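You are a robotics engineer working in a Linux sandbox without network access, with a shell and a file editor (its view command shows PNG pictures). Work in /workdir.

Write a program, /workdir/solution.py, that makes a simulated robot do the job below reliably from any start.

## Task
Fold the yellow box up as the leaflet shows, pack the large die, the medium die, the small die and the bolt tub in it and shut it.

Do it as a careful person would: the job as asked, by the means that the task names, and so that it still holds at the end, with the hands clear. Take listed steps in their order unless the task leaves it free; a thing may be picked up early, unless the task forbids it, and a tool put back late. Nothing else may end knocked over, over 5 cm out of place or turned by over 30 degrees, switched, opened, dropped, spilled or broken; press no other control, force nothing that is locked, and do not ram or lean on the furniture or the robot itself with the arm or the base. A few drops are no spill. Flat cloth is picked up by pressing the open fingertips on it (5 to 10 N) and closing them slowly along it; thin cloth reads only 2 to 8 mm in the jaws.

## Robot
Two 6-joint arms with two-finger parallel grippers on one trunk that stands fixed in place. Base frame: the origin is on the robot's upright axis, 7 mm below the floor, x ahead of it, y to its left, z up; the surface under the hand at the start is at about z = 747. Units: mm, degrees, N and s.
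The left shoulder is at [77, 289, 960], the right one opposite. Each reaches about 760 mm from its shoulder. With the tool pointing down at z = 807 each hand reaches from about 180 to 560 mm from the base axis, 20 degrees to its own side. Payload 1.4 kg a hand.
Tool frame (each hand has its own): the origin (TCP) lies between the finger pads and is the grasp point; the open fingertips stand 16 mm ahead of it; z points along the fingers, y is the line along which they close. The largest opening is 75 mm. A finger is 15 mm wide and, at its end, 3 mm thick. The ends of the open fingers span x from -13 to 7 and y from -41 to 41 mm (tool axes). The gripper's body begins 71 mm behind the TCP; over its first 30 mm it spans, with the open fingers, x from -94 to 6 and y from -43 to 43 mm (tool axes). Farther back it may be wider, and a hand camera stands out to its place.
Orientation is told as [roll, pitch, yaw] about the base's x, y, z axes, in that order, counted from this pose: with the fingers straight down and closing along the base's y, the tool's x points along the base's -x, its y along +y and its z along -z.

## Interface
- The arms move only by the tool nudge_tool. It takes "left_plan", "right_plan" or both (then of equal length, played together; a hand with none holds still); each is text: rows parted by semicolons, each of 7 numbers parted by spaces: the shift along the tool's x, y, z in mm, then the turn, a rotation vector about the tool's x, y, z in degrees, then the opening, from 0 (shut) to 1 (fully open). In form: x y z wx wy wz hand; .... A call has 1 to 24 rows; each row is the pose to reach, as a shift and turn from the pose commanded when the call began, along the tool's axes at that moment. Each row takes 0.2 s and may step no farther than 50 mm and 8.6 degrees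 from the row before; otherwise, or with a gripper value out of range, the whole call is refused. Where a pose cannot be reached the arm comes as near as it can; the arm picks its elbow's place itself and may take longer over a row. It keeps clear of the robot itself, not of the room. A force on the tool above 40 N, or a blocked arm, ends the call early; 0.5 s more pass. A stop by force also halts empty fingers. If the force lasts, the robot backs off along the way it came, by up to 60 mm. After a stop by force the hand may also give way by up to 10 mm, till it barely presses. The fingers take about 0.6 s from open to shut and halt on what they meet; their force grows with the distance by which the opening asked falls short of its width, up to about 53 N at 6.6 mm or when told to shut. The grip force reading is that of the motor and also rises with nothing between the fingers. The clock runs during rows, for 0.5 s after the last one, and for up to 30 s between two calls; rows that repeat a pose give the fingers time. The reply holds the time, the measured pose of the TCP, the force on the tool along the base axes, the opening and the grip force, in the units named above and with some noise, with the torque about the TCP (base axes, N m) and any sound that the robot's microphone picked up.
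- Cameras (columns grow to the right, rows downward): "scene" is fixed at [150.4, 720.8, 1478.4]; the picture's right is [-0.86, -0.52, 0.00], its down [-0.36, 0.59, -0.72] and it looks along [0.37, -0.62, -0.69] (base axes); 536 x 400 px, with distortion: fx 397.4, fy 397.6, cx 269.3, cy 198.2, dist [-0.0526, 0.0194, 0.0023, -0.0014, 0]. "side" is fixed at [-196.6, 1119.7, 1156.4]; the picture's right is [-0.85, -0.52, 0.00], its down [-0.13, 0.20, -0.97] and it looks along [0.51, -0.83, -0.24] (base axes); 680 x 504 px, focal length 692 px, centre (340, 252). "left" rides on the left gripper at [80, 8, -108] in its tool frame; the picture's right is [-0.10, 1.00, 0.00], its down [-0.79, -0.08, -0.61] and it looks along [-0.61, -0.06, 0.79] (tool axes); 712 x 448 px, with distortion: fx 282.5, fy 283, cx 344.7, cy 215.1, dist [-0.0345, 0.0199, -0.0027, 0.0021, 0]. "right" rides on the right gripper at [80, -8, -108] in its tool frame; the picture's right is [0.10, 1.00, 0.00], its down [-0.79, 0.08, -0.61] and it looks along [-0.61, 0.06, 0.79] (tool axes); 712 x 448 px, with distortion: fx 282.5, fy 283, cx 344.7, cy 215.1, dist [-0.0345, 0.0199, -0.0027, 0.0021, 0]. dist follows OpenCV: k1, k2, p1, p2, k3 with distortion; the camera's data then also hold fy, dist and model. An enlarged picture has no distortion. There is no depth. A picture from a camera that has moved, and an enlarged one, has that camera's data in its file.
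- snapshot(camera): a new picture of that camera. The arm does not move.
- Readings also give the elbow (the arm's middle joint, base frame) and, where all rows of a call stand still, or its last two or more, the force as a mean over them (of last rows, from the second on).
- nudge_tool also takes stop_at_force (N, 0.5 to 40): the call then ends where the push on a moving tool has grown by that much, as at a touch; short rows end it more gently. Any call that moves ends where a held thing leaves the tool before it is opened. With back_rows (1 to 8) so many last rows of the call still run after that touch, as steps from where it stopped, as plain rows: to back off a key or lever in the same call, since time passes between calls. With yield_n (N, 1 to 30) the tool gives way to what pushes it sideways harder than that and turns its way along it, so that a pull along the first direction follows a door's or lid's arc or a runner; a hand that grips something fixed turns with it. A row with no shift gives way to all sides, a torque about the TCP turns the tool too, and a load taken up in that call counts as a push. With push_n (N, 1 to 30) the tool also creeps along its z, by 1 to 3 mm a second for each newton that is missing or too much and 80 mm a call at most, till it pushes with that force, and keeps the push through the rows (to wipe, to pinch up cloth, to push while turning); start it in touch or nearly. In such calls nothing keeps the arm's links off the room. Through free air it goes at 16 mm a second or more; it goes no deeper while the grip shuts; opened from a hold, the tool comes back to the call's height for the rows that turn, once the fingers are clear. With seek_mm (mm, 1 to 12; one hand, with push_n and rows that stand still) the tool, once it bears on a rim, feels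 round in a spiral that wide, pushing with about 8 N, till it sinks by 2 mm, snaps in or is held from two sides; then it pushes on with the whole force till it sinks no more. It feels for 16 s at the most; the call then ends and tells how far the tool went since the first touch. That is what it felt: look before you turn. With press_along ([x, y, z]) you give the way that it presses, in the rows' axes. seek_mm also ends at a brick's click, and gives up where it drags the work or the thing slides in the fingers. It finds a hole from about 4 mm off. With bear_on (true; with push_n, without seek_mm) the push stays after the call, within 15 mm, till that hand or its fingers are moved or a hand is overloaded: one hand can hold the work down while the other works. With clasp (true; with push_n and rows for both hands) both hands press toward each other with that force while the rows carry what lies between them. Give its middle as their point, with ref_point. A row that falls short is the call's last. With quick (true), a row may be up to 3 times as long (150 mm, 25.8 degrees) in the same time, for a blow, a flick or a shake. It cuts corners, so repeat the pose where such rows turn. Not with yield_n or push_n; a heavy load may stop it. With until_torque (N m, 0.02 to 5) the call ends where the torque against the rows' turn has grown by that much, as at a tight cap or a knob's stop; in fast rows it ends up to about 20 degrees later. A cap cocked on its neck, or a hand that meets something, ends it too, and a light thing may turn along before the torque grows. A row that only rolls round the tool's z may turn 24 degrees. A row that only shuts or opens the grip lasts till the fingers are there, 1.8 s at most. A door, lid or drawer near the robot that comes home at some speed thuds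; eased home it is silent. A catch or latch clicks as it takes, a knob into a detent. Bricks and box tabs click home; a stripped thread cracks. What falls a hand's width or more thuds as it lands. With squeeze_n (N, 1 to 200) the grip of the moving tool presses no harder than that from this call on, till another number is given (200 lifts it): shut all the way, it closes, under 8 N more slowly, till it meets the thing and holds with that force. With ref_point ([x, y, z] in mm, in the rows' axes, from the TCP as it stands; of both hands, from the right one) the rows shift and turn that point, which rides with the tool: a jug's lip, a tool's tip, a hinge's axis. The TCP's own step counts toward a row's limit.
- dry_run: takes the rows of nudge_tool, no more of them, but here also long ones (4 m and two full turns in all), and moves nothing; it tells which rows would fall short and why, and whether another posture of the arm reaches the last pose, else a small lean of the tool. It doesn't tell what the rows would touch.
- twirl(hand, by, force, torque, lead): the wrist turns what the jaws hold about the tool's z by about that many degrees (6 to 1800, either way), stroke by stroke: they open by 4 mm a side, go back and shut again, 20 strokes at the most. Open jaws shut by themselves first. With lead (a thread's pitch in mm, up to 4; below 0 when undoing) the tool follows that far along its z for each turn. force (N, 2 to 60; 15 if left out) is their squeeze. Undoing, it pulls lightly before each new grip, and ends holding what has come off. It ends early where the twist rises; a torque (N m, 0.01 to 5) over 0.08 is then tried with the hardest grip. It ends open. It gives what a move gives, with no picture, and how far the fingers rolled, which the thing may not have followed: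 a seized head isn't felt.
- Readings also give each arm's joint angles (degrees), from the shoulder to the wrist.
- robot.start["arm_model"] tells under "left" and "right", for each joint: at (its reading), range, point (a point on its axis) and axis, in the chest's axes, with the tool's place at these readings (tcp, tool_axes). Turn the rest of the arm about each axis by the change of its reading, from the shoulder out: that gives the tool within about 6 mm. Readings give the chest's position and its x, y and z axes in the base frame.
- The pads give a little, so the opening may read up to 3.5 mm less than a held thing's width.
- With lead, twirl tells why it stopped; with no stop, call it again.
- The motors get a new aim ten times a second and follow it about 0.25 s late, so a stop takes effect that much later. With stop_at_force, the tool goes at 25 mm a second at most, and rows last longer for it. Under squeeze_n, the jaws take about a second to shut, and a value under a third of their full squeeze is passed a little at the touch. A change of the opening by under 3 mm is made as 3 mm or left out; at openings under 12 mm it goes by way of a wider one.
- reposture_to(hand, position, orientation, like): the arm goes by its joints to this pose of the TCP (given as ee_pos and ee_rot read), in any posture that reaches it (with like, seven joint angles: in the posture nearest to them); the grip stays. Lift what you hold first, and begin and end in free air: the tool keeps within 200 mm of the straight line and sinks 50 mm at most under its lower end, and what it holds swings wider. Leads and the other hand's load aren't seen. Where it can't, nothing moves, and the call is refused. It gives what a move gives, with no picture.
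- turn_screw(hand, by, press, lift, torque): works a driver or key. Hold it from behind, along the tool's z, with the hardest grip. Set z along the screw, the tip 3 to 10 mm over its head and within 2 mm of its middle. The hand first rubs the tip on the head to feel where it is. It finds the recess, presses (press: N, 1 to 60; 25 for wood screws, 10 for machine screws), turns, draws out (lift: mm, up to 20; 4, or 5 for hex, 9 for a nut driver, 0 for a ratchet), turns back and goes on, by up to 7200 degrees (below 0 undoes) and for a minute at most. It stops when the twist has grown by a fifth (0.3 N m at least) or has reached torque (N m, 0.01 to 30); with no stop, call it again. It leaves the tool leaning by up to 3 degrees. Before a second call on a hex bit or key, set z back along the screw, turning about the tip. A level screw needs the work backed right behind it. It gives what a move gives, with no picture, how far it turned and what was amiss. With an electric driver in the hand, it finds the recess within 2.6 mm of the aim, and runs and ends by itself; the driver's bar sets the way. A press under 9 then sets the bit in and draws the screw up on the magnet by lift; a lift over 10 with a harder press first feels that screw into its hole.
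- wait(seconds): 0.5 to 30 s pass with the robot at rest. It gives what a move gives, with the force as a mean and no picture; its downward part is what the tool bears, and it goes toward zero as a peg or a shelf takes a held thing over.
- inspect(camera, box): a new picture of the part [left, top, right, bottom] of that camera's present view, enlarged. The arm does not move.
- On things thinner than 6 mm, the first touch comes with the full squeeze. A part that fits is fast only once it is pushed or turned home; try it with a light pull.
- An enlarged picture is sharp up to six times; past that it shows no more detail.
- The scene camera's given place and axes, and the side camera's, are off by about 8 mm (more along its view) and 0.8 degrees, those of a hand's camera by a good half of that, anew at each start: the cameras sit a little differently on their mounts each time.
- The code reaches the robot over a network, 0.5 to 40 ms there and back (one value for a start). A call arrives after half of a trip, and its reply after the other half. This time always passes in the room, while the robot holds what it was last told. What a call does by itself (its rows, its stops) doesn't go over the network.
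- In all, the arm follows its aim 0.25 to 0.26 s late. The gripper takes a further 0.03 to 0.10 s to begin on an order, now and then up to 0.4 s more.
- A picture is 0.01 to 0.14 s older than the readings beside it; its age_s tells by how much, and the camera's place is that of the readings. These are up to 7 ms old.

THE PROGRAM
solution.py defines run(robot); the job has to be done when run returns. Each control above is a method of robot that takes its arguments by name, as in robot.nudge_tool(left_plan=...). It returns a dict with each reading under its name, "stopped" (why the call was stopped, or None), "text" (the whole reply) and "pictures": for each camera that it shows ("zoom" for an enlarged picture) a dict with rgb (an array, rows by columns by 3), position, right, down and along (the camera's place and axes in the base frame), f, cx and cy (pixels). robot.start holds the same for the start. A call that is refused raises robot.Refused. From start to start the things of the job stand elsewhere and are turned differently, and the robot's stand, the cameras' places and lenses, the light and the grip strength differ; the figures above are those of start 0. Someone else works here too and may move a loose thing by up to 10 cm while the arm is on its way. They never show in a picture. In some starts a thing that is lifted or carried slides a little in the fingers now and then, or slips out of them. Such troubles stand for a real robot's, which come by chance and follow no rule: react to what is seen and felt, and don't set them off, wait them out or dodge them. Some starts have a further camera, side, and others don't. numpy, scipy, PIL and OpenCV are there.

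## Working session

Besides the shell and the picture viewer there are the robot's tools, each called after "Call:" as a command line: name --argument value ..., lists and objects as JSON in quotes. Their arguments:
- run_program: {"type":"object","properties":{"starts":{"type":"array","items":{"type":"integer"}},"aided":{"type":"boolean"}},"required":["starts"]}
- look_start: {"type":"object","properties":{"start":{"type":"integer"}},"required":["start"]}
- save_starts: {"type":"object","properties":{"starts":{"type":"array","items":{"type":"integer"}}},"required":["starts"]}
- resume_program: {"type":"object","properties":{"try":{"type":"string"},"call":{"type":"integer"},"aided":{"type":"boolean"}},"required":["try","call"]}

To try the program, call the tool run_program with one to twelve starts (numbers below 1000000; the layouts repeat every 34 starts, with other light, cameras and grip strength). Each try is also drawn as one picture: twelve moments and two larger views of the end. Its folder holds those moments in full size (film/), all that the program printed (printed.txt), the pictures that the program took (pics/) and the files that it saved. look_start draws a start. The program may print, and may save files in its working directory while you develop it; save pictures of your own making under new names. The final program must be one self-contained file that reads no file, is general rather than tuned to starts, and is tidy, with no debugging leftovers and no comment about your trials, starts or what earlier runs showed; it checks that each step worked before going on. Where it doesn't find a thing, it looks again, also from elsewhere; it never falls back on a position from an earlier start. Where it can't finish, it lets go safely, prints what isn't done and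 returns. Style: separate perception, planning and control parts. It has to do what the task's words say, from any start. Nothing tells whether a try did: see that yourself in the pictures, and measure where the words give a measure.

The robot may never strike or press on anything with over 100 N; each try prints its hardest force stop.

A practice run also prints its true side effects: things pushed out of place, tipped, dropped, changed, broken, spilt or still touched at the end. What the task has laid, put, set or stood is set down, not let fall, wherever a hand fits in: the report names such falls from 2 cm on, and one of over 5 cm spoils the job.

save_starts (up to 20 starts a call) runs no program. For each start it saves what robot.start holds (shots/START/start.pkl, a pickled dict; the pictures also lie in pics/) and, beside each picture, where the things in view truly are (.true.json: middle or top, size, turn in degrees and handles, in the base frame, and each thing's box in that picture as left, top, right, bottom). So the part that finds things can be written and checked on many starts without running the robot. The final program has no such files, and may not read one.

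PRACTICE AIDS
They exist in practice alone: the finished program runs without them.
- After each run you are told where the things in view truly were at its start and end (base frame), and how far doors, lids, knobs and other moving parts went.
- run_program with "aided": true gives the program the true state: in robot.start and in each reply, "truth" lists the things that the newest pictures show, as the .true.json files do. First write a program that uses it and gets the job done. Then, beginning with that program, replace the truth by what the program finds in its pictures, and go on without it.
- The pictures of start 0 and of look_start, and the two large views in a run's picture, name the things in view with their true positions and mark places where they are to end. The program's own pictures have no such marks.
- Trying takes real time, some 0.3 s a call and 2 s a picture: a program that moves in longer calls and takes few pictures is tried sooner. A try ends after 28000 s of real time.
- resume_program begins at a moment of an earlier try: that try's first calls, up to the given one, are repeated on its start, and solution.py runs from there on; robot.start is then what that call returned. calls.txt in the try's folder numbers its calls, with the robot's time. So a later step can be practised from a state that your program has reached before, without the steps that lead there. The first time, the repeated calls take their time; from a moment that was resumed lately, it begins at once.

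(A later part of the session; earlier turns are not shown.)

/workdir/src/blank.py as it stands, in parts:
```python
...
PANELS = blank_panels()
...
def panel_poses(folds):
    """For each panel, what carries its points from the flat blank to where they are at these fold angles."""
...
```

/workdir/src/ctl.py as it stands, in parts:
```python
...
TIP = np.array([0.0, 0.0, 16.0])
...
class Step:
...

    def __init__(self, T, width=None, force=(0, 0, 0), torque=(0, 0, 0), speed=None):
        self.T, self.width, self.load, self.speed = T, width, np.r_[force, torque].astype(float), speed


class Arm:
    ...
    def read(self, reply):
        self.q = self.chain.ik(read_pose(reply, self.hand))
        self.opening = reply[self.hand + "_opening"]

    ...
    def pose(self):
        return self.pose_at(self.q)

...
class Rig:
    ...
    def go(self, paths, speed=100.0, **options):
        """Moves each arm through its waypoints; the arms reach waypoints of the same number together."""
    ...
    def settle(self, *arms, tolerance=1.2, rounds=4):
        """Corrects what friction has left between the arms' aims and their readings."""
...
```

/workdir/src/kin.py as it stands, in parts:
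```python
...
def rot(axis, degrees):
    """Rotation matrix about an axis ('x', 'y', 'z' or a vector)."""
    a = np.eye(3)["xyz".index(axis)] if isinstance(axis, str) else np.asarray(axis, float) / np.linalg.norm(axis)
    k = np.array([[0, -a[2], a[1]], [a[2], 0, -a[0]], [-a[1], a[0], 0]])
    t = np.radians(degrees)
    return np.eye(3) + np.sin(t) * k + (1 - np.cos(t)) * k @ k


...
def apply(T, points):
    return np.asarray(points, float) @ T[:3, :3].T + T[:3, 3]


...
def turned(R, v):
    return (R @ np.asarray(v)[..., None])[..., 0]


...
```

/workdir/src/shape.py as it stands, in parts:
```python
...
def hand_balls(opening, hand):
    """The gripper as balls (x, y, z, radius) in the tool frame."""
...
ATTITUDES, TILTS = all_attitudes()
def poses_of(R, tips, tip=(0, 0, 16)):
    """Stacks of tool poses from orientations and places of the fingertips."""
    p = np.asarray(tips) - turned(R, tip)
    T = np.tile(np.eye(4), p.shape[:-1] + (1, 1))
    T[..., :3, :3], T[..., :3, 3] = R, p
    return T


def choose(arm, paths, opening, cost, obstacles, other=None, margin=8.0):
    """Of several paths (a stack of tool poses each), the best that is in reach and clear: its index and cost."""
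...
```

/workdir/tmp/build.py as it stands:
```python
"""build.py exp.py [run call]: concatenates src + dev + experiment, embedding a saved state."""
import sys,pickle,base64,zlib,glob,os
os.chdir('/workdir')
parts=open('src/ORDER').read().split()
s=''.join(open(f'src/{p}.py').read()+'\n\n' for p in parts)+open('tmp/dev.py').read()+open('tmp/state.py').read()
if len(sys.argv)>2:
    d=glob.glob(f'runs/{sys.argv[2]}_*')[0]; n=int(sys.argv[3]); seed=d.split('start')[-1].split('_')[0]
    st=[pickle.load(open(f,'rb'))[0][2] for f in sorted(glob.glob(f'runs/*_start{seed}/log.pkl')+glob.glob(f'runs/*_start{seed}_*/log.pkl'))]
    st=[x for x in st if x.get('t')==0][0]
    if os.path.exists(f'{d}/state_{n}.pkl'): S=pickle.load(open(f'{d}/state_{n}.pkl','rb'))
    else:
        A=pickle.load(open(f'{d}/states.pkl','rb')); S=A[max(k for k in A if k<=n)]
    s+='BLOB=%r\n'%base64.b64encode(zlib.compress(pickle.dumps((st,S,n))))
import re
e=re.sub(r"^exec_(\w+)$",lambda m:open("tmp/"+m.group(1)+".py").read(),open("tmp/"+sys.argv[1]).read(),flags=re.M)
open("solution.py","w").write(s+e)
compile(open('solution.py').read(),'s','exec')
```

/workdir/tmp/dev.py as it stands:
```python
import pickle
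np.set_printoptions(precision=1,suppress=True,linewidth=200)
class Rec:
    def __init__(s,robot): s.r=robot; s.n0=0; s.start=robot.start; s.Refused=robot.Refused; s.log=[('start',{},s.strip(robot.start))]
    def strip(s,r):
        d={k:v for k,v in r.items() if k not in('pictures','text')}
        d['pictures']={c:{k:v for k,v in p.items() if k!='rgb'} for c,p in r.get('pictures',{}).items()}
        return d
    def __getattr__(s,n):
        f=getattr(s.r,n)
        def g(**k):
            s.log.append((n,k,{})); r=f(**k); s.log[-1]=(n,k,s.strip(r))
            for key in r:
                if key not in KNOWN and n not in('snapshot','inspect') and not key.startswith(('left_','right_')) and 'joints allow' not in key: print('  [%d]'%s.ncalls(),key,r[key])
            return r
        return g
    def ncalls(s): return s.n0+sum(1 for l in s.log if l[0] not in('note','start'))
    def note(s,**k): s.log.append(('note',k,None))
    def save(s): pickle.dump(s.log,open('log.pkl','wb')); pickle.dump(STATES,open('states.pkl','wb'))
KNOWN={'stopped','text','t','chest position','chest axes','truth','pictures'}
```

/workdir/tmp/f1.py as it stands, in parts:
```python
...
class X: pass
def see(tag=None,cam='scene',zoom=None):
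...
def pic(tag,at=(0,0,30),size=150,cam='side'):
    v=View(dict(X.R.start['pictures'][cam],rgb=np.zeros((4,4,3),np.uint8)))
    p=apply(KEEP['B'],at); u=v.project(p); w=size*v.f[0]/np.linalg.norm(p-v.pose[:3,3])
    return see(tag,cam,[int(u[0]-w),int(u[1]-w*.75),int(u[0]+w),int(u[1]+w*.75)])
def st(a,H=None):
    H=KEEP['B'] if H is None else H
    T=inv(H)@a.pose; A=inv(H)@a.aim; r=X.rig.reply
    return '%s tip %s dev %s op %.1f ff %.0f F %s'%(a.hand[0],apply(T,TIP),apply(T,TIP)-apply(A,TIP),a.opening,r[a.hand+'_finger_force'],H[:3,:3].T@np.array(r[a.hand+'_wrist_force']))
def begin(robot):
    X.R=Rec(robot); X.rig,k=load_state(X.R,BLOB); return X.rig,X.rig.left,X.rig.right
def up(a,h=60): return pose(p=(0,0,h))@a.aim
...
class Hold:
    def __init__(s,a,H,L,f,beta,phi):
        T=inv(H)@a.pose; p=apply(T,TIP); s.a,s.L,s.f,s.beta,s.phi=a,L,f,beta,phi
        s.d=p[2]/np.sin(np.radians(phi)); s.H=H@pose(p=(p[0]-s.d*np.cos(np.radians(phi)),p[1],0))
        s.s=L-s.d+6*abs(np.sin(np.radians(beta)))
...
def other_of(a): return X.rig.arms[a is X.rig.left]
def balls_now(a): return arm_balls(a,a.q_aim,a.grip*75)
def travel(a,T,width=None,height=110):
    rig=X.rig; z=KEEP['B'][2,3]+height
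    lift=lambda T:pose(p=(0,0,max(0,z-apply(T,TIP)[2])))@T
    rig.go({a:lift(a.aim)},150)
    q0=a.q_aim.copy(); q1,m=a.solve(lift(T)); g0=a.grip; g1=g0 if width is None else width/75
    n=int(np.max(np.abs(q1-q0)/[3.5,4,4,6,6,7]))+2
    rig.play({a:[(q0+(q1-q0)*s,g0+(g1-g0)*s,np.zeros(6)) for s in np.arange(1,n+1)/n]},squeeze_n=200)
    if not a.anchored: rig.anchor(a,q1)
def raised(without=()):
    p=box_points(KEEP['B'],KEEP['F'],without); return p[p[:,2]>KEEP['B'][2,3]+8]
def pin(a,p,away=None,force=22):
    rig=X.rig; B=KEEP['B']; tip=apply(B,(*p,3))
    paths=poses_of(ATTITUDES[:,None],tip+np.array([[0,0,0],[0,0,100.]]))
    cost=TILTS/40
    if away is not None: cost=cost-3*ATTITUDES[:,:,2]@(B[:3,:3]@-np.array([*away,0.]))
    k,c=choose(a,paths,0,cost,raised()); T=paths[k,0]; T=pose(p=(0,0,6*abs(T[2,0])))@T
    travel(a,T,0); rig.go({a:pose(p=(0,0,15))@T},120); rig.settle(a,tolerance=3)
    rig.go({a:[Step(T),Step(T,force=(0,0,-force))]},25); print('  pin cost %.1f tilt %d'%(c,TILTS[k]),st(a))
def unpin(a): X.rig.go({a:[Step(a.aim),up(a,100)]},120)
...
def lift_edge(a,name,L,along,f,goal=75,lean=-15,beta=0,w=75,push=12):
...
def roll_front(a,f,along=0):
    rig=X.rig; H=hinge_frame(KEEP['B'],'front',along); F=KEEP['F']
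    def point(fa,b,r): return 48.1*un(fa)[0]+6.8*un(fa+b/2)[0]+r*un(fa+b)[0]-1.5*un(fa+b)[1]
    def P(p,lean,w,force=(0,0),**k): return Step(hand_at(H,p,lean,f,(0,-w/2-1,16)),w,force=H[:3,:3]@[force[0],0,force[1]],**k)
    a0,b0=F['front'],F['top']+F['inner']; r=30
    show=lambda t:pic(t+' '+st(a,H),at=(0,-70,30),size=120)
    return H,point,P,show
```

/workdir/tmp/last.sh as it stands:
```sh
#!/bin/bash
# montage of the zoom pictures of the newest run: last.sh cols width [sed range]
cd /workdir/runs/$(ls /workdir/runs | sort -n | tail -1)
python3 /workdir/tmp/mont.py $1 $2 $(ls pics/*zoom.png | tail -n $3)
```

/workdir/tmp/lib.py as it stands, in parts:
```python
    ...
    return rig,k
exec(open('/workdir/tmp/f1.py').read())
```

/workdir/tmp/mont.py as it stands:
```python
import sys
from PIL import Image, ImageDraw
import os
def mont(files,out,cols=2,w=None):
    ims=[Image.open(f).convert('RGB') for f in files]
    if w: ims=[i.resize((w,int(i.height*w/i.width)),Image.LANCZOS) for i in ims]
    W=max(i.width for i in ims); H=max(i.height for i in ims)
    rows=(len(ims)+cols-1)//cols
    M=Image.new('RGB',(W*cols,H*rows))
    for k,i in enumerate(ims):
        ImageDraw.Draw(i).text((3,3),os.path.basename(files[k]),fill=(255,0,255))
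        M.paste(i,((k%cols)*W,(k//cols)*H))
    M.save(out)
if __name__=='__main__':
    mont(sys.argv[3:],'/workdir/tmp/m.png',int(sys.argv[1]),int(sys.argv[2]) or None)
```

View /workdir/tmp/m.png

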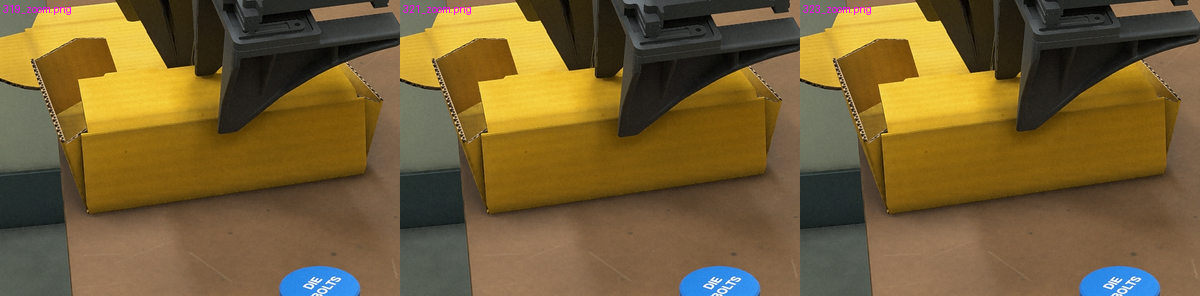

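```bash
cd /workdir && cat > tmp/e16.py <<'EOF'
exec_f1
def run(robot):
    rig,L,a=begin(robot)
    try:
        B,F=see('start'); f=-1
        H,point,P,show=roll_front(a,f,-8); r=33; ln=-35
        p=point(36,42,r-6)+[12,0]
        rig.go({a:[P(p+[0,50],ln,60),P(p,ln,60)]},80); rig.settle(a,tolerance=2)
        rig.go({a:[P(point(50,55,r),ln,65,(-2,0)),P(point(65,68,r),ln,65,(-2,-1)),P(point(75,85,r),-30,65,(-1,-3))]},50); show('75/85')
        rig.go({a:[P(point(78,105,r),-20,60,(-1,-8))]},40); show('78/105')
        rig.go({a:[P(point(80,125,r),-10,50,(0,-10))]},40); show('80/125')
        rig.go({a:[P(point(82,145,r),-3,38,(-1,-10))]},40); show('82/145')
    finally: X.R.save()
EOF
python3 tmp/build.py e16.py 050 257
```

```text
(no output)
```

Call:
resume_program --try "058_start10" --call 257 --aided true

```text
start 10: the program ran to its end; ended at 390 s after 10 calls; force stops 0; side effects: die box is still touched; die box inner is still touched; picture: runs/059_start10/film.png
truly, at the start (base frame, mm): yellow box middle [433.0, 79.0, 733.0], turned 8.0 degrees; large die middle [606.0, -165.0, 748.0], turned -45.0 degrees; yellow box inside top [433.0, 81.0, 734.0], turned 8.0 degrees; medium die middle [403.0, -212.0, 746.0], turned 47.0 degrees; small die middle [490.0, -215.0, 745.0], turned 85.0 degrees; bolt tub middle [366.0, -135.0, 747.0], turned 47.0 degrees; yellow box left side middle [324.0, 64.0, 733.0], turned to 0.0 degrees (shut 90.0, open 0.0); yellow box left front ear middle [337.0, -32.0, 733.0], turned to -0.0 degrees (shut 90.0, open 0.0); yellow box left back ear middle [311.0, 159.0, 733.0], turned to 0.0 degrees (shut 90.0, open 0.0); yellow box front wall middle [446.0, -15.0, 733.0], turned to -0.0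 degrees (shut 90.0, open 0.0); yellow box wall top middle [450.0, -43.0, 733.0], turned to -0.0 degrees (shut 90.0, open 0.0); yellow box back wall middle [420.0, 174.0, 733.0], turned to -0.0 degrees (shut 90.0, open 0.0); yellow box inner wall middle [454.0, -69.0, 733.0], turned to 0.0 degrees (shut 90.0, open 0.0); yellow box left lid wing middle [309.0, 253.0, 733.0], turned to 0.0 degrees (shut 90.0, open 0.0); yellow box lid middle [408.0, 264.0, 733.0], turned to -0.0 degrees (shut 90.0, open 0.0); yellow box right side middle [543.0, 94.0, 733.0], turned to 0.0 degrees (shut 90.0, open 0.0)
truly, at the end (base frame, mm): yellow box middle [339.0, 102.0, 733.0], turned 6.0 degrees; large die middle [606.0, -165.0, 748.0], turned -45.0 degrees; yellow box inside top [339.0, 104.0, 734.0], turned 6.0 degrees; medium die middle [403.0, -212.0, 746.0], turned 47.0 degrees; small die middle [490.0, -215.0, 745.0], turned 85.0 degrees; bolt tub middle [366.0, -135.0, 747.0], turned 47.0 degrees; yellow box wall top middle [346.0, 39.0, 782.0], turned to 49.9 degrees (shut 90.0, open 0.0); yellow box inner wall middle [343.0, 65.0, 786.0], turned to 29.4 degrees (shut 90.0, open 0.0); yellow box front wall middle [347.0, 34.0, 757.0], turned to 96.3 degrees (shut 90.0, open 0.0); yellow box back wall middle [329.0, 197.0, 733.0], turned to 0.0 degrees (shut 90.0, open 0.0); yellow box left front ear middle [276.0, 45.0, 761.0], turned to 129.6 degrees (shut 90.0, open 0.0); yellow box left back ear middle [265.0, 173.0, 761.0], turned to 68.4 degrees (shut 90.0, open 0.0); yellow box right back ear middle [398.0, 188.0, 761.0], turned to 65.3 degrees (shut 90.0, open 0.0); yellow box right front ear middle [414.0, 61.0, 761.0], turned to 130.2 degrees (shut 90.0,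 open 0.0); yellow box right side middle [430.0, 112.0, 756.0], turned to 78.2 degrees (shut 90.0, open 0.0); yellow box left side middle [248.0, 92.0, 756.0], turned to 78.4 degrees (shut 90.0, open 0.0)
truly, parts that move: yellow box left side turns from 90 (shut) to 0 (open) degrees: 0 at the start, 0 to 78.4 on the way, 78.4 at the end; yellow box left front ear turns from 90 (shut) to 0 (open) degrees: -0 at the start, -0 to 129.6 on the way, 129.6 at the end; yellow box left back ear turns from 90 (shut) to 0 (open) degrees: 0 at the start, 0 to 68.4 on the way, 68.4 at the end; yellow box front wall turns from 90 (shut) to 0 (open) degrees: -0 at the start, -0 to 96.4 on the way, 96.3 at the end; yellow box wall top turns from 90 (shut) to 0 (open) degrees: -0 at the start, -0 to 49.9 on the way, 49.9 at the end; yellow box back wall turns from 90 (shut) to 0 (open) degrees: -0 at the start, -0 to -0 on the way, 0 at the end; yellow box inner wall turns from 90 (shut) to 0 (open) degrees: 0 at the start, 0 to 29.4 on the way, 29.4 at the end; yellow box left lid wing turns from 90 (shut) to 0 (open) degrees: 0 at the start, 0 to 0 on the way, 0 at the end
start #258 box 331 98 yaw 5.6 tilt 0 inner=14 top=28 front=36 nfe=66 nbe=68 ns=66 fs=65 fbe=65 ffe=64
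75/85 r tip [ 7.7 -3.9 49.1] dev [-0.1 -3.9  0.7] op 66.2 ff 0 F [ 3.4 -5.4  4.5] #261 box 331 98 yaw 5.6 tilt 0 inner=25 top=47 front=81 nfe=100 nbe=68 ns=68 fs=67 fbe=65 ffe=100
78/105 r tip [-7.8 -4.6 44.1] dev [-9.5 -4.6  2.7] op 60.7 ff 2 F [ 2.3 -3.5  9.5] #263 box 331 98 yaw 5.6 tilt 0 inner=27 top=48 front=95 nfe=124 nbe=68 ns=75 fs=74 fbe=65 ffe=125
80/125 r tip [-13.4  -4.5  46.2] dev [-11.4  -4.5  11.8] op 50.3 ff 2 F [ 3.7 -3.  14.8] #265 box 331 98 yaw 5.6 tilt 0 inner=28 top=49 front=96 nfe=129 nbe=68 ns=78 fs=77 fbe=65 ffe=129
82/145 r tip [-19.5  -3.9  48.4] dev [-16.4  -3.9  22. ] op 38.1 ff 0 F [ 4.6 -3.  19.1] #267 box 331 98 yaw 5.6 tilt 0 inner=29 top=50 front=96 nfe=130 nbe=68 ns=78 fs=78 fbe=65 ffe=130
```

```bash
cd /workdir && tmp/last.sh 4 360 4
```

```text
(no output)
```

View /workdir/tmp/m.png

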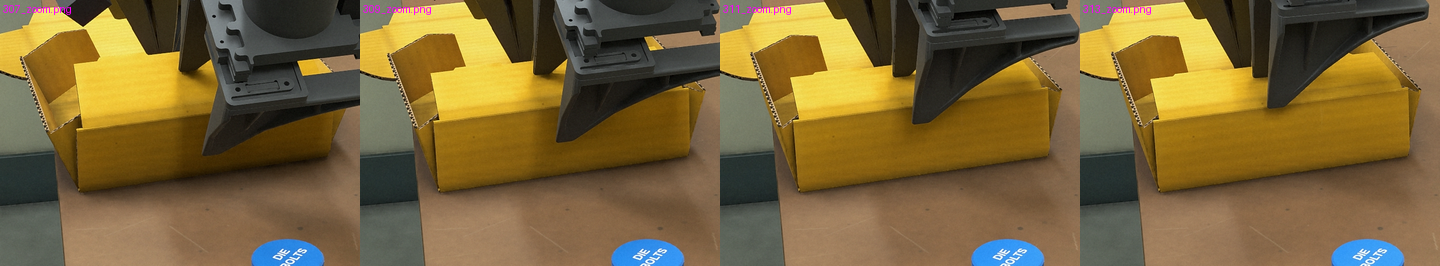

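```bash
cd /workdir && python3 - <<'EOF'
s=open('src/ctl.py').read()
s=s.replace('''    def __init__(self, T, width=None, force=(0, 0, 0), torque=(0, 0, 0), speed=None):
        self.T,''','''    def __init__(self, T, width=None, force=(0, 0, 0), torque=(0, 0, 0), speed=None, at=TIP):
        torque = torque + np.cross(T[:3, :3] @ (at - TIP) / 1000, force)
        self.T,''')
open('src/ctl.py','w').write(s)
s=open('tmp/f1.py').read()
s=s.replace("w,force=H[:3,:3]@[force[0],0,force[1]],**k)","w,force=H[:3,:3]@[force[0],0,force[1]],at=np.array([0,-f*(w/2+1),16]),**k)")
open('tmp/f1.py','w').write(s)
EOF
cat > tmp/e16.py <<'EOF'
exec_f1
def run(robot):
    rig,L,a=begin(robot)
    try:
        B,F=see('start'); f=-1
        H,point,P,show=roll_front(a,f,-8); r=33; ln=-35
        rig.go({a:[P(point(48,60,r),ln,65,(-2,0)),P(point(55,90,r),-20,70,(-1,-3)),P(point(62,112,r),0,70,(0,-7))]},50); show('62/112')
        rig.go({a:[P(point(66,125,r),3,65,(0,-12))]},40); show('66/125')
        rig.go({a:[P(point(75,140,r),3,50,(0,-12))]},40); show('75/140')
        rig.go({a:[P(point(85,155,r),2,34,(0,-10))]},40); show('85/155')
    finally: X.R.save()
EOF
python3 tmp/build.py e16.py 059 259; tail -12 runs/059*/calls.txt | cut -c1-60
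```

```text
256 380.1 s nudge_tool
257 380.1 s inspect
258 380.2 s snapshot
259 382.5 s nudge_tool
260 385.1 s nudge_tool
261 385.1 s inspect
262 386.9 s nudge_tool
263 386.9 s inspect
264 388.8 s nudge_tool
265 388.9 s inspect
266 390.4 s nudge_tool
267 390.5 s inspect
```

Call:
resume_program --try "059_start10" --call 259 --aided true

```text
start 10: the program ran to its end; ended at 391 s after 9 calls; force stops 0; side effects: die box is still touched; die box inner is still touched; picture: runs/060_start10/film.png
truly, at the start (base frame, mm): yellow box middle [433.0, 79.0, 733.0], turned 8.0 degrees; large die middle [606.0, -165.0, 748.0], turned -45.0 degrees; yellow box inside top [433.0, 81.0, 734.0], turned 8.0 degrees; medium die middle [403.0, -212.0, 746.0], turned 47.0 degrees; small die middle [490.0, -215.0, 745.0], turned 85.0 degrees; bolt tub middle [366.0, -135.0, 747.0], turned 47.0 degrees; yellow box left side middle [324.0, 64.0, 733.0], turned to 0.0 degrees (shut 90.0, open 0.0); yellow box left front ear middle [337.0, -32.0, 733.0], turned to -0.0 degrees (shut 90.0, open 0.0); yellow box left back ear middle [311.0, 159.0, 733.0], turned to 0.0 degrees (shut 90.0, open 0.0); yellow box front wall middle [446.0, -15.0, 733.0], turned to -0.0 degrees (shut 90.0, open 0.0); yellow box wall top middle [450.0, -43.0, 733.0], turned to -0.0 degrees (shut 90.0, open 0.0); yellow box back wall middle [420.0, 174.0, 733.0], turned to -0.0 degrees (shut 90.0, open 0.0); yellow box inner wall middle [454.0, -69.0, 733.0], turned to 0.0 degrees (shut 90.0, open 0.0); yellow box left lid wing middle [309.0, 253.0, 733.0], turned to 0.0 degrees (shut 90.0, open 0.0); yellow box lid middle [408.0, 264.0, 733.0], turned to -0.0 degrees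 (shut 90.0, open 0.0); yellow box right side middle [543.0, 94.0, 733.0], turned to 0.0 degrees (shut 90.0, open 0.0)
truly, at the end (base frame, mm): yellow box middle [339.0, 102.0, 733.0], turned 6.0 degrees; large die middle [606.0, -165.0, 748.0], turned -45.0 degrees; yellow box inside top [339.0, 104.0, 734.0], turned 6.0 degrees; medium die middle [403.0, -212.0, 746.0], turned 47.0 degrees; small die middle [490.0, -215.0, 745.0], turned 85.0 degrees; bolt tub middle [366.0, -135.0, 747.0], turned 47.0 degrees; yellow box wall top middle [346.0, 36.0, 782.0], turned to 62.5 degrees (shut 90.0, open 0.0); yellow box inner wall middle [344.0, 62.0, 781.0], turned to 30.8 degrees (shut 90.0, open 0.0); yellow box front wall middle [347.0, 32.0, 757.0], turned to 92.0 degrees (shut 90.0, open 0.0); yellow box back wall middle [329.0, 197.0, 733.0], turned to 0.0 degrees (shut 90.0, open 0.0); yellow box left back ear middle [269.0, 173.0, 758.0], turned to 68.4 degrees (shut 90.0, open 0.0); yellow box left front ear middle [277.0, 48.0, 758.0], turned to 137.2 degrees (shut 90.0, open 0.0); yellow box right back ear middle [393.0, 188.0, 758.0], turned to 65.3 degrees (shut 90.0, open 0.0); yellow box right front ear middle [412.0, 63.0, 758.0], turned to 138.7 degrees (shut 90.0, open 0.0); yellow box right side middle [426.0, 111.0, 757.0], turned to 87.6 degrees (shut 90.0, open 0.0); yellow box left side middle [252.0, 93.0, 757.0], turned to 87.5 degrees (shut 90.0, open 0.0)
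truly, parts that move: yellow box left side turns from 90 (shut) to 0 (open) degrees: 0 at the start, 0 to 87.5 on the way, 87.5 at the end; yellow box left front ear turns from 90 (shut) to 0 (open) degrees: -0 at the start, -0 to 137.2 on the way, 137.2 at the end; yellow box left back ear turns from 90 (shut) to 0 (open) degrees: 0 at the start, 0 to 68.4 on the way, 68.4 at the end; yellow box front wall turns from 90 (shut) to 0 (open) degrees: -0 at the start, -0 to 92.2 on the way, 92 at the end; yellow box wall top turns from 90 (shut) to 0 (open) degrees: -0 at the start, -0 to 62.5 on the way, 62.5 at the end; yellow box back wall turns from 90 (shut) to 0 (open) degrees: -0 at the start, -0 to -0 on the way, 0 at the end; yellow box inner wall turns from 90 (shut) to 0 (open) degrees: 0 at the start, 0 to 31.2 on the way, 30.8 at the end; yellow box left lid wing turns from 90 (shut) to 0 (open) degrees: 0 at the start, 0 to 0 on the way, 0 at the end
start #260 box 331 98 yaw 5.6 tilt 0 inner=14 top=28 front=36 nfe=66 nbe=68 ns=66 fs=65 fbe=65 ffe=64
62/112 r tip [25.8 -1.3 59.6] dev [ 3.1 -1.3  6.2] op 69.9 ff 0 F [ 4.4 -3.7 11.3] #262 box 331 98 yaw 5.6 tilt 0 inner=30 top=58 front=69 nfe=97 nbe=68 ns=70 fs=69 fbe=65 ffe=97
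66/125 r tip [ 5.9 -2.3 52.2] dev [-10.2  -2.3   6. ] op 64.0 ff 1 F [ 1.5 -0.8 14.2] #264 box 331 98 yaw 5.6 tilt 0 inner=30 top=59 front=87 nfe=126 nbe=68 ns=78 fs=78 fbe=65 ffe=127
75/140 r tip [-7.6 -1.  46.5] dev [-12.5  -1.   12.4] op 49.6 ff 0 F [ 4.5 -5.2 19.5] #266 box 331 98 yaw 5.6 tilt 0 inner=31 top=61 front=92 nfe=137 nbe=68 ns=86 fs=86 fbe=65 ffe=138
85/155 r tip [-15.9  -0.6  45.4] dev [-13.7  -0.6  22.6] op 33.7 ff 0 F [ 4.4 -3.2 20.3] #268 box 331 98 yaw 5.6 tilt 0 inner=31 top=62 front=92 nfe=137 nbe=68 ns=88 fs=88 fbe=65 ffe=139
```

```bash
cd /workdir && tmp/last.sh 4 360 4
```

```text
(no output)
```

View /workdir/tmp/m.png

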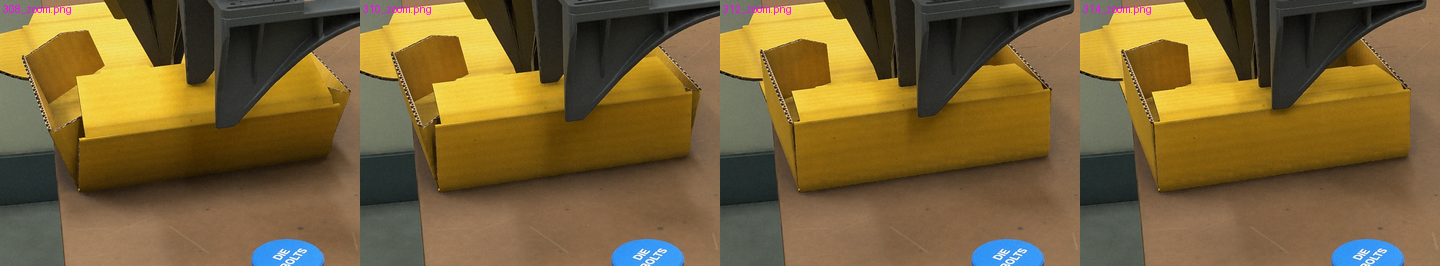

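```bash
cd /workdir && cat >> tmp/f1.py <<'EOF'

def ear_paths(name,angles,radius=44,height=11):
    B,F=KEEP['B'],KEEP['F']; side=PANELS[name][0]; sx=np.sign(PANELS[side][1][0]); sy=np.sign(PANELS[name][1][1])
    hb=hand_balls(0,'left'); hb=hb[hb[:,2]>-30]
    R0=np.concatenate([ATTITUDES[TILTS<=30]]*3); spin=np.repeat([0,.4,.8],len(R0)//3); tilt=np.tile(TILTS[TILTS<=30],3)
    out=[]; high=[]
    for phi in angles:
        R=np.array([rot('z',sx*sy*(phi-30)*s) for s in (0,.4,.8)]).repeat(len(R0)//3,0)@R0
        P=B@panel_poses({**F,name:phi})[name]; n=P[:3,2]; e=P[:3,1]
        rel=turned(R[:,None],hb[:,:3]-TIP); depth=rel@n+hb[:,3]; w=np.exp((depth-depth.max(1)[:,None])/1.5); w/=w.sum(1)[:,None]
        c=apply(P,(sx*(86.5+height),sy*(68.1+radius),0))
        touch=(rel*w[...,None]).sum(1)
        out.append(poses_of(R,c-n*depth.max(1)[:,None]-e*(touch@e)[:,None])); high.append(touch[:,2])
    return np.stack(out,1),np.stack(high,1),tilt,spin
def push_ear(a,name,goal):
    rig=X.rig; B,F=KEEP['B'],KEEP['F']; phi=F.get(name,0)
    angles=np.linspace(phi-14,goal,13); paths,high,tilt,spin=ear_paths(name,angles)
    early=high[:,(angles>5)&(angles<60)].mean(1)
    k,c=choose(a,paths[:,::3],0,tilt/30+early/5+high.mean(1)/20+spin,raised((name,)),balls_now(other_of(a)),10); path=list(paths[k])
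    print('  ear cost %.1f tilt %d spin %.1f high'%(c,tilt[k],spin[k]),high[k].round())
    travel(a,path[0],0); rig.go({a:pose(p=(0,0,45))@path[0]},120); rig.settle(a,tolerance=3)
    rig.go({a:path},60); pic('  pushed '+st(a),size=170)
    rig.go({a:path[-2:-6:-1]+[pose(p=(0,0,60))@path[-6]]},80); see('  done')
EOF
cat > tmp/e15.py <<'EOF'
exec_f1
def run(robot):
    rig,L,Rr=begin(robot)
    try:
        B,F=see('start'); LS=48.2
        push_ear(L,'near_back_ear',165); push_ear(L,'far_back_ear',165)
        unpin(Rr); travel(Rr,pose(p=(0,-100,0))@Rr.aim)
        pin(L,(0,50),away=(0,1))
        push_ear(Rr,'near_front_ear',165); push_ear(Rr,'far_front_ear',165)
        lift_edge(Rr,'top',53.1,0,-1,goal=80)
        pic('end',size=200)
    finally: X.R.save()
EOF
python3 tmp/build.py e15.py 054 148
```

```text
(no output)
```

Call:
resume_program --try "054_start10" --call 148 --aided true

```text
start 10: the program ran to its end; ended at 318 s after 54 calls; force stops 0; side effects: die box is still touched; picture: runs/061_start10/film.png
truly, at the start (base frame, mm): yellow box middle [433.0, 79.0, 733.0], turned 8.0 degrees; large die middle [606.0, -165.0, 748.0], turned -45.0 degrees; yellow box inside top [433.0, 81.0, 734.0], turned 8.0 degrees; medium die middle [403.0, -212.0, 746.0], turned 47.0 degrees; small die middle [490.0, -215.0, 745.0], turned 85.0 degrees; bolt tub middle [366.0, -135.0, 747.0], turned 47.0 degrees; yellow box left side middle [324.0, 64.0, 733.0], turned to 0.0 degrees (shut 90.0, open 0.0); yellow box left front ear middle [337.0, -32.0, 733.0], turned to -0.0 degrees (shut 90.0, open 0.0); yellow box left back ear middle [311.0, 159.0, 733.0], turned to 0.0 degrees (shut 90.0, open 0.0); yellow box front wall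 middle [446.0, -15.0, 733.0], turned to -0.0 degrees (shut 90.0, open 0.0); yellow box wall top middle [450.0, -43.0, 733.0], turned to -0.0 degrees (shut 90.0, open 0.0); yellow box back wall middle [420.0, 174.0, 733.0], turned to -0.0 degrees (shut 90.0, open 0.0); yellow box inner wall middle [454.0, -69.0, 733.0], turned to 0.0 degrees (shut 90.0, open 0.0); yellow box left lid wing middle [309.0, 253.0, 733.0], turned to 0.0 degrees (shut 90.0, open 0.0); yellow box lid middle [408.0, 264.0, 733.0], turned to -0.0 degrees (shut 90.0, open 0.0); yellow box right side middle [543.0, 94.0, 733.0], turned to 0.0 degrees (shut 90.0, open 0.0)
truly, at the end (base frame, mm): yellow box middle [397.0, 107.0, 733.0], turned 12.0 degrees; large die middle [606.0, -165.0, 748.0], turned -45.0 degrees; yellow box inside top [396.0, 108.0, 734.0], turned 12.0 degrees; medium die middle [403.0, -212.0, 746.0], turned 47.0 degrees; small die middle [490.0, -215.0, 745.0], turned 85.0 degrees; bolt tub middle [366.0, -136.0, 747.0], turned 45.0 degrees; yellow box back wall middle [376.0, 200.0, 733.0], turned to 0.0 degrees (shut 90.0, open 0.0); yellow box right back ear middle [443.0, 193.0, 760.0], turned to 76.5 degrees (shut 90.0, open 0.0); yellow box inner wall middle [429.0, -40.0, 733.0], turned to 0.1 degrees (shut 90.0, open 0.0); yellow box wall top middle [423.0, -14.0, 733.0], turned to -0.1 degrees (shut 90.0, open 0.0); yellow box front wall middle [417.0, 13.0, 733.0], turned to 0.1 degrees (shut 90.0, open 0.0); yellow box left back ear middle [289.0, 181.0, 757.0], turned to 4.2 degrees (shut 90.0, open 0.0); yellow box right side middle [484.0, 126.0, 757.0], turned to 82.7 degrees (shut 90.0, open 0.0); yellow box left front ear middle [351.0, 22.0, 762.0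], turned to 79.6 degrees (shut 90.0, open 0.0); yellow box right front ear middle [471.0, 50.0, 760.0], turned to 84.4 degrees (shut 90.0, open 0.0); yellow box left side middle [308.0, 87.0, 756.0], turned to 79.5 degrees (shut 90.0, open 0.0)
truly, parts that move: yellow box left side turns from 90 (shut) to 0 (open) degrees: 0 at the start, 0 to 105.1 on the way, 79.5 at the end; yellow box left front ear turns from 90 (shut) to 0 (open) degrees: -0 at the start, -34.2 to 152.7 on the way, 79.6 at the end; yellow box left back ear turns from 90 (shut) to 0 (open) degrees: 0 at the start, -34.2 to 32.3 on the way, 4.2 at the end; yellow box front wall turns from 90 (shut) to 0 (open) degrees: -0 at the start, -0 to 2 on the way, 0.1 at the end; yellow box wall top turns from 90 (shut) to 0 (open) degrees: -0 at the start, -0.1 to -0 on the way, -0.1 at the end; yellow box back wall turns from 90 (shut) to 0 (open) degrees: -0 at the start, -8 to -0 on the way, 0 at the end; yellow box inner wall turns from 90 (shut) to 0 (open) degrees: 0 at the start, 0 to 0.1 on the way, 0.1 at the end; yellow box left lid wing turns from 90 (shut) to 0 (open) degrees: 0 at the start, 0 to 0.1 on the way, 0.1 at the end
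start #149 box 387 103 yaw 12.0 tilt 0 nfe=-34 nbe=-34 ns=87 fs=87 fbe=-33 ffe=-33
  ear cost 4.7 tilt 30 spin 0.0 high [17. 17. 17. 17. 22. 18.  5.  4.  4.  4.  4.  4.  6.]
  pushed l tip [-88.1  73.1  10.2] dev [-18.5  46.2  -3.4] op 0.0 ff 39 F [-0.2 26.8 20. ] #157 box 388 103 yaw 12.0 tilt 2 front=2 back=-7 nfe=-34 nbe=32 ns=103 fs=87 fbe=-33 ffe=-33
  done #159 box 388 103 yaw 12.0 tilt 0 nfe=-34 nbe=4 ns=87 fs=87 fbe=-33 ffe=-33
  ear cost 4.2 tilt 30 spin 0.0 high [33. 34. 30. 18.  6.  3.  6. 38. 45. 45. 44. 41. 41.]
  pushed l tip [31.2 29.9 15.1] dev [-3.4  2.7  0. ] op 0.0 ff 39 F [-5.4  3.2  2. ] #165 box 388 103 yaw 12.0 tilt 0 nfe=-34 nbe=4 ns=87 fs=84 fbe=149 ffe=-33
  done #167 box 388 103 yaw 12.0 tilt 0 nfe=-34 nbe=4 ns=87 fs=87 fbe=77 ffe=-33
  pin cost -0.9 tilt 40 l tip [-5.  52.8  2. ] dev [-5.   2.8 -4.7] op 0.0 ff 39 F [ 0.7  2.5 25.5]
  ear cost 4.6 tilt 30 spin 0.0 high [19. 19. 19. 20. 15.  5.  4.  4.  4.  4.  4.  7. 26.]
  pushed r tip [-58.7 -13.   13.4] dev [ 3.3 -1.2 -0.5] op 0.0 ff 43 F [-4.2 -2.6  2.7] #183 box 388 103 yaw 12.0 tilt 0 nfe=153 nbe=4 ns=82 fs=87 fbe=77 ffe=-33
  done #185 box 388 103 yaw 12.0 tilt 0 nfe=80 nbe=4 ns=80 fs=87 fbe=77 ffe=-33
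  ear cost 9.3 tilt 30 spin 0.0 high [15. 16. 20. 31. 29.  8.  4.  4.  4.  4.  4.  4. 10.]
  pushed r tip [ 66.8 -23.9  12.2] dev [-3.1 -2.3 -1.1] op 0.0 ff 43 F [-7.1 -3.8  2.1] #191 box 388 102 yaw 12.0 tilt 0 nfe=80 nbe=4 ns=80 fs=83 fbe=76 ffe=163
  done #193 box 388 102 yaw 12.0 tilt 0 nfe=80 nbe=4 ns=80 fs=83 fbe=76 ffe=84
  lifted r tip [-42.1  -3.6  56.7] dev [-16.5  -3.6  -5.1] op 75.1 ff 0 F [ 3.1 -7.   0. ] #199 box 388 102 yaw 12.0 tilt 0 nfe=80 nbe=4 ns=80 fs=83 fbe=76 ffe=84
  done #201 box 388 102 yaw 12.0 tilt 0 nfe=80 nbe=4 ns=80 fs=83 fbe=76 ffe=84
end #202 box 388 102 yaw 12.0 tilt 0 nfe=80 nbe=4 ns=80 fs=83 fbe=76 ffe=84
```

```bash
cd /workdir && tmp/last.sh 3 500 5; cat tmp/logh.py
```

```text
"""logh.py run hinge along lo hi [arm]: both fingertips in the hinge frame for each call"""
from lib import *
run,name,along,lo,hi=sys.argv[1],sys.argv[2],*map(float,sys.argv[3:6]); hand=int(sys.argv[6]) if len(sys.argv)>6 else 0
d=glob.glob(f'/workdir/runs/{run}_*')[0]
S=pickle.load(open(d+'/states.pkl','rb')); log=[l for l in pickle.load(open(d+'/log.pkl','rb')) if l[0] not in('note','start')]
seed=int(d.split('start')[-1].split('_')[0]); rig=Rig(Fake(start(seed%34)))
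n0=min(S)-1-[l[0] for l in log].index('nudge_tool')
for n in sorted(S):
    if not lo<=n<=hi: continue
    arms,k=S[n]; H=hinge_frame(k['B'],name,along); r=log[n-n0-1][2]; a=rig.arms[hand]; dd=dict(arms[hand]); dd.pop('chain'); a.__dict__.update(dd)
    T=inv(H)@a.pose; A=inv(H)@a.aim; f=np.sign(T[0,1])
    lean=lambda T:np.degrees(np.arctan2(T[0,2],-T[2,2]))
    print(n,'t%.1f'%r['t'],'in',apply(T,(-3,-f*a.opening/2,16))[::2],'out',apply(T,(-3,f*a.opening/2,16))[::2],'lean %.1f aim %.1f pitch %.1f'%(lean(T),lean(A),np.degrees(T[1,2])),'op %.1f ff %.0f'%(a.opening,r[a.hand+'_finger_force']),H[:3,:3].T@np.array(r[a.hand+'_wrist_force']))
```

View /workdir/tmp/m.png

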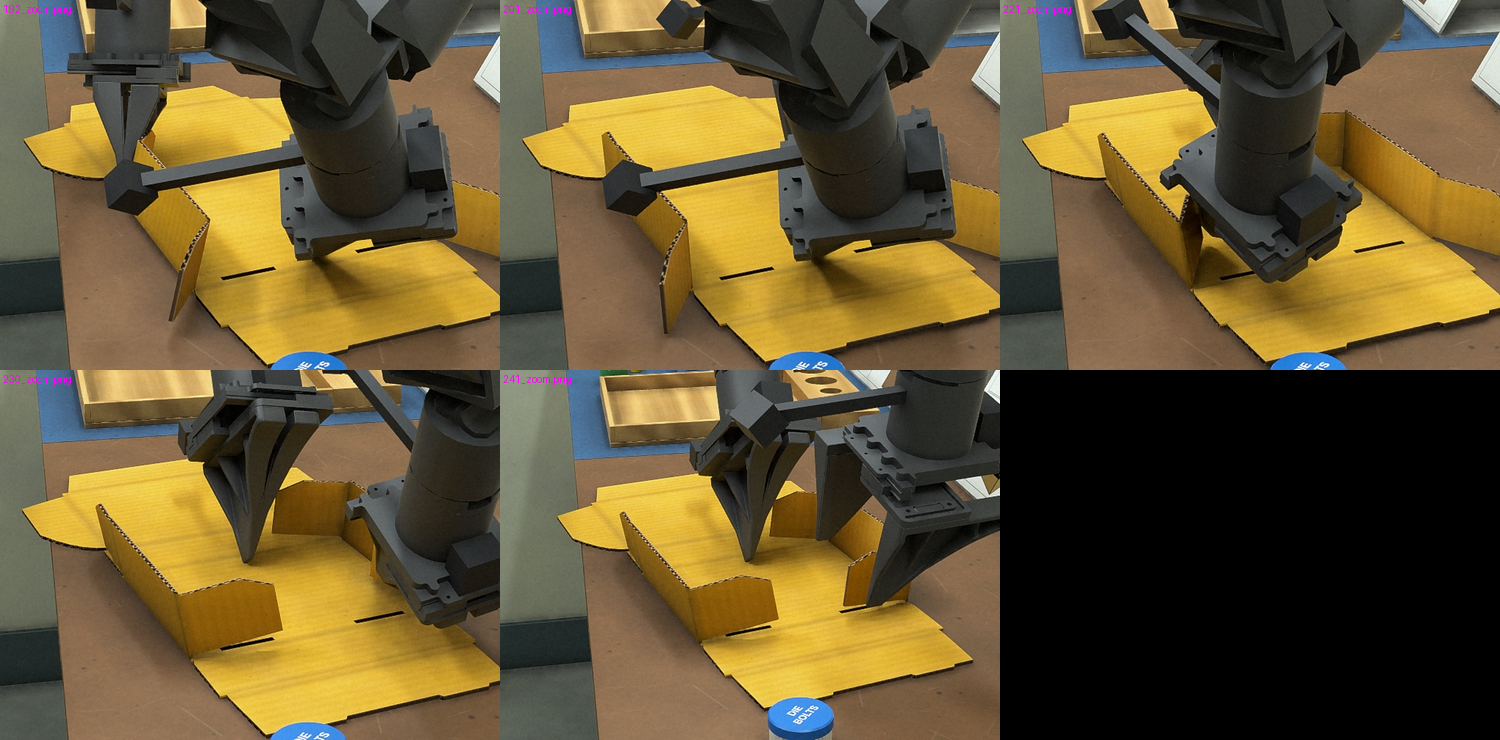

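```bash
cd /workdir/tmp && python3 logh.py 061 top 0 193 200 1; python3 logh.py 047 top 0 230 250 1; cat e10.py e11.py | head -60
```

```text
194 t303.1 in [-33.6 105. ] out [-33.6 105. ] lean -29.7 aim -29.5 pitch 5.7 op 0.0 ff 43 [-1.4  0.5 -1.6]
195 t306.9 in [-10.  117.6] out [62.7 98.6] lean -14.7 aim -15.0 pitch -0.3 op 75.1 ff 0 [ 2.6 -7.3 -1.2]
196 t308.7 in [-10.6  25.7] out [62.   6.7] lean -14.7 aim -15.0 pitch 0.0 op 75.1 ff 0 [0.5 1.2 2.6]
197 t311.6 in [-25.5  13.3] out [47.4 -4.4] lean -13.6 aim -15.0 pitch -0.1 op 75.1 ff 0 [ 9.9 -1.6 12.2]
198 t315.2 in [-78.1  67.2] out [-6.1 46.1] lean -16.3 aim -15.0 pitch 0.0 op 75.1 ff 0 [ 3.1 -7.   0. ]
200 t317.8 in [-19.8  80.5] out [52.7 61. ] lean -15.1 aim -15.0 pitch -1.3 op 75.1 ff 0 [-1.1 -1.1 -2.1]
235 t349.0 in [-32.3 103.3] out [-32.3 103.3] lean -9.8 aim -9.9 pitch 0.2 op 0.0 ff 42 [-2.   0.4 -2. ]
236 t351.4 in [ 19.9 108.9] out [ 59.3 102. ] lean -9.9 aim -10.0 pitch -0.5 op 40.0 ff 0 [-4.4  5.1 -0.5]
237 t353.7 in [22.5  9.9] out [62.1  4.6] lean -7.7 aim -8.0 pitch -0.1 op 40.0 ff 0 [0.1 1.2 2.7]
238 t354.6 in [21.8  9.5] out [61.4  4.1] lean -7.9 aim -8.0 pitch -0.1 op 40.0 ff 0 [ 2.8 -4.2  0.9]
239 t355.6 in [20.1 12.4] out [59.7  6.8] lean -8.0 aim -8.0 pitch 0.1 op 40.0 ff 0 [ 1.9 -1.8 -2.1]
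240 t358.8 in [6.9 2.2] out [47.2 -3.4] lean -8.0 aim -8.0 pitch -0.1 op 40.7 ff 4 [13.  -2.  15.6]
241 t360.5 in [ 5.8 13. ] out [46.4  7.1] lean -8.3 aim -8.0 pitch 0.4 op 41.1 ff 6 [12.5  2.6 -2.9]
247 t365.5 in [23.9 13. ] out [63.5  7.6] lean -7.8 aim -8.0 pitch -0.7 op 40.0 ff 0 [-2.9  4.3 -2.1]
248 t366.9 in [19.6 11.2] out [59.2  5.5] lean -8.2 aim -8.0 pitch -0.1 op 40.0 ff 0 [1.2 1.6 2.3]
249 t370.8 in [3.1 1.4] out [44.1 -4.1] lean -7.6 aim -8.0 pitch 0.1 op 41.4 ff 8 [20.2 -0.7 19.2]
250 t372.8 in [-0.  19.4] out [40.9 13.5] lean -8.2 aim -8.0 pitch 1.1 op 41.4 ff 9 [19.   1.1 -0.3]
exec_f1
def run(robot):
    rig,L,Rr=begin(robot); a=Rr
    rig.go({L:[up(L,50),pose(TOOL_DOWN,(350,450,950))]},200)
    O=a.chain.fk(a.q_cmd)
    for y,z,h in [(-20,760,0),(-20,790,0),(-20,820,0),(-20,850,0),(-20,880,0),(-20,920,0),(-20,760,-60),(-20,790,-60),(-20,820,-60),(-20,760,150),(-20,790,150),(-20,820,150),(-100,790,0),(-100,790,90),(-20,790,60),(-20,790,90),(-20,850,90),(-20,950,90),(-20,950,0),(-20,1000,0),(50,790,0),(50,790,60),(50,790,120)]:
        rows=[]
        for x in (330,100):
            D=inv(O)@pose(rot('z',h)@TOOL_DOWN,(x,y,z)); rows.append(' '.join('%.2f'%v for v in [*D[:3,3],*np.degrees(rotvec(D[:3,:3])),0]))
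        r=robot.dry_run(right_plan=';'.join(rows)); print(y,z,h,re.findall(r'meet the (.*?);.*?by (.*?) mm',r['text']))
exec_f1
_see=see
def see(*a,**k):
    F=KEEP.get('F',{}); F['top']=F.get('top0',0)
    B,F=_see(*a,**k); F['top0']=F.get('top',0); F['top']=F['top0']+0.87*F.get('inner',0); return B,F
def run(robot):
    rig,L,Rr=begin(robot)
    try:
        B,F=see('start')
        rig.go({Rr:pose(p=(0,-80,0))@Rr.aim})
        pin(L,(0,25),away=(0,1))
        push_ear(Rr,'far_front_ear',140)
        H=hinge_frame(KEEP['B'],'top'); f=best_flip(Rr,lambda f:hand_at(H,(20,20),10,f)); print(f)
        travel(Rr,hand_at(H,(20,20),0,f),75)
        raise_panel(Rr,'top',53.1,0,f,inner=11); pic('raised')
        h=grip_panel(Rr,'top',53.1,0,f,14); pic('gripped')
    finally: X.R.save()
```

```bash
cd /workdir && cat > tmp/e16.py <<'EOF'
exec_f1
def run(robot):
    rig,L,a=begin(robot)
    try:
        B,F=see('start'); f=-1
        lift_edge(a,'top',53.1,0,-1,goal=100,push=19)
        F=KEEP['F']; a0,b0=F['front'],F['top']+F['inner']
        if b0<15: return
        H,point,P,show=roll_front(a,f,-8); r=35; ln=-40
        p=point(a0,b0,r+4)
        rig.go({a:[up(a,30),P(p+[25,60],ln,0),P(p+[22,0],ln,0)]},80); rig.settle(a,tolerance=2); show('ready')
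        rig.go({a:[P(p,ln,0),P(point(25,45,r),ln,0,(-2,1)),P(point(48,50,r),ln,30,(-2,0))]},50); show('48/50')
        rig.go({a:[P(point(70,55,r),-30,65,(-2,-1))]},50); show('70/55')
        rig.go({a:[P(point(80,80,r),-15,65,(-2,-4))]},40); show('80/80')
        rig.go({a:[P(point(84,105,r),0,60,(-1,-9))]},40); show('84/105')
        rig.go({a:[P(point(86,130,r),3,50,(0,-12))]},40); show('86/130')
    finally: X.R.save()
EOF
python3 tmp/build.py e16.py 061 201
```

```text
(no output)
```

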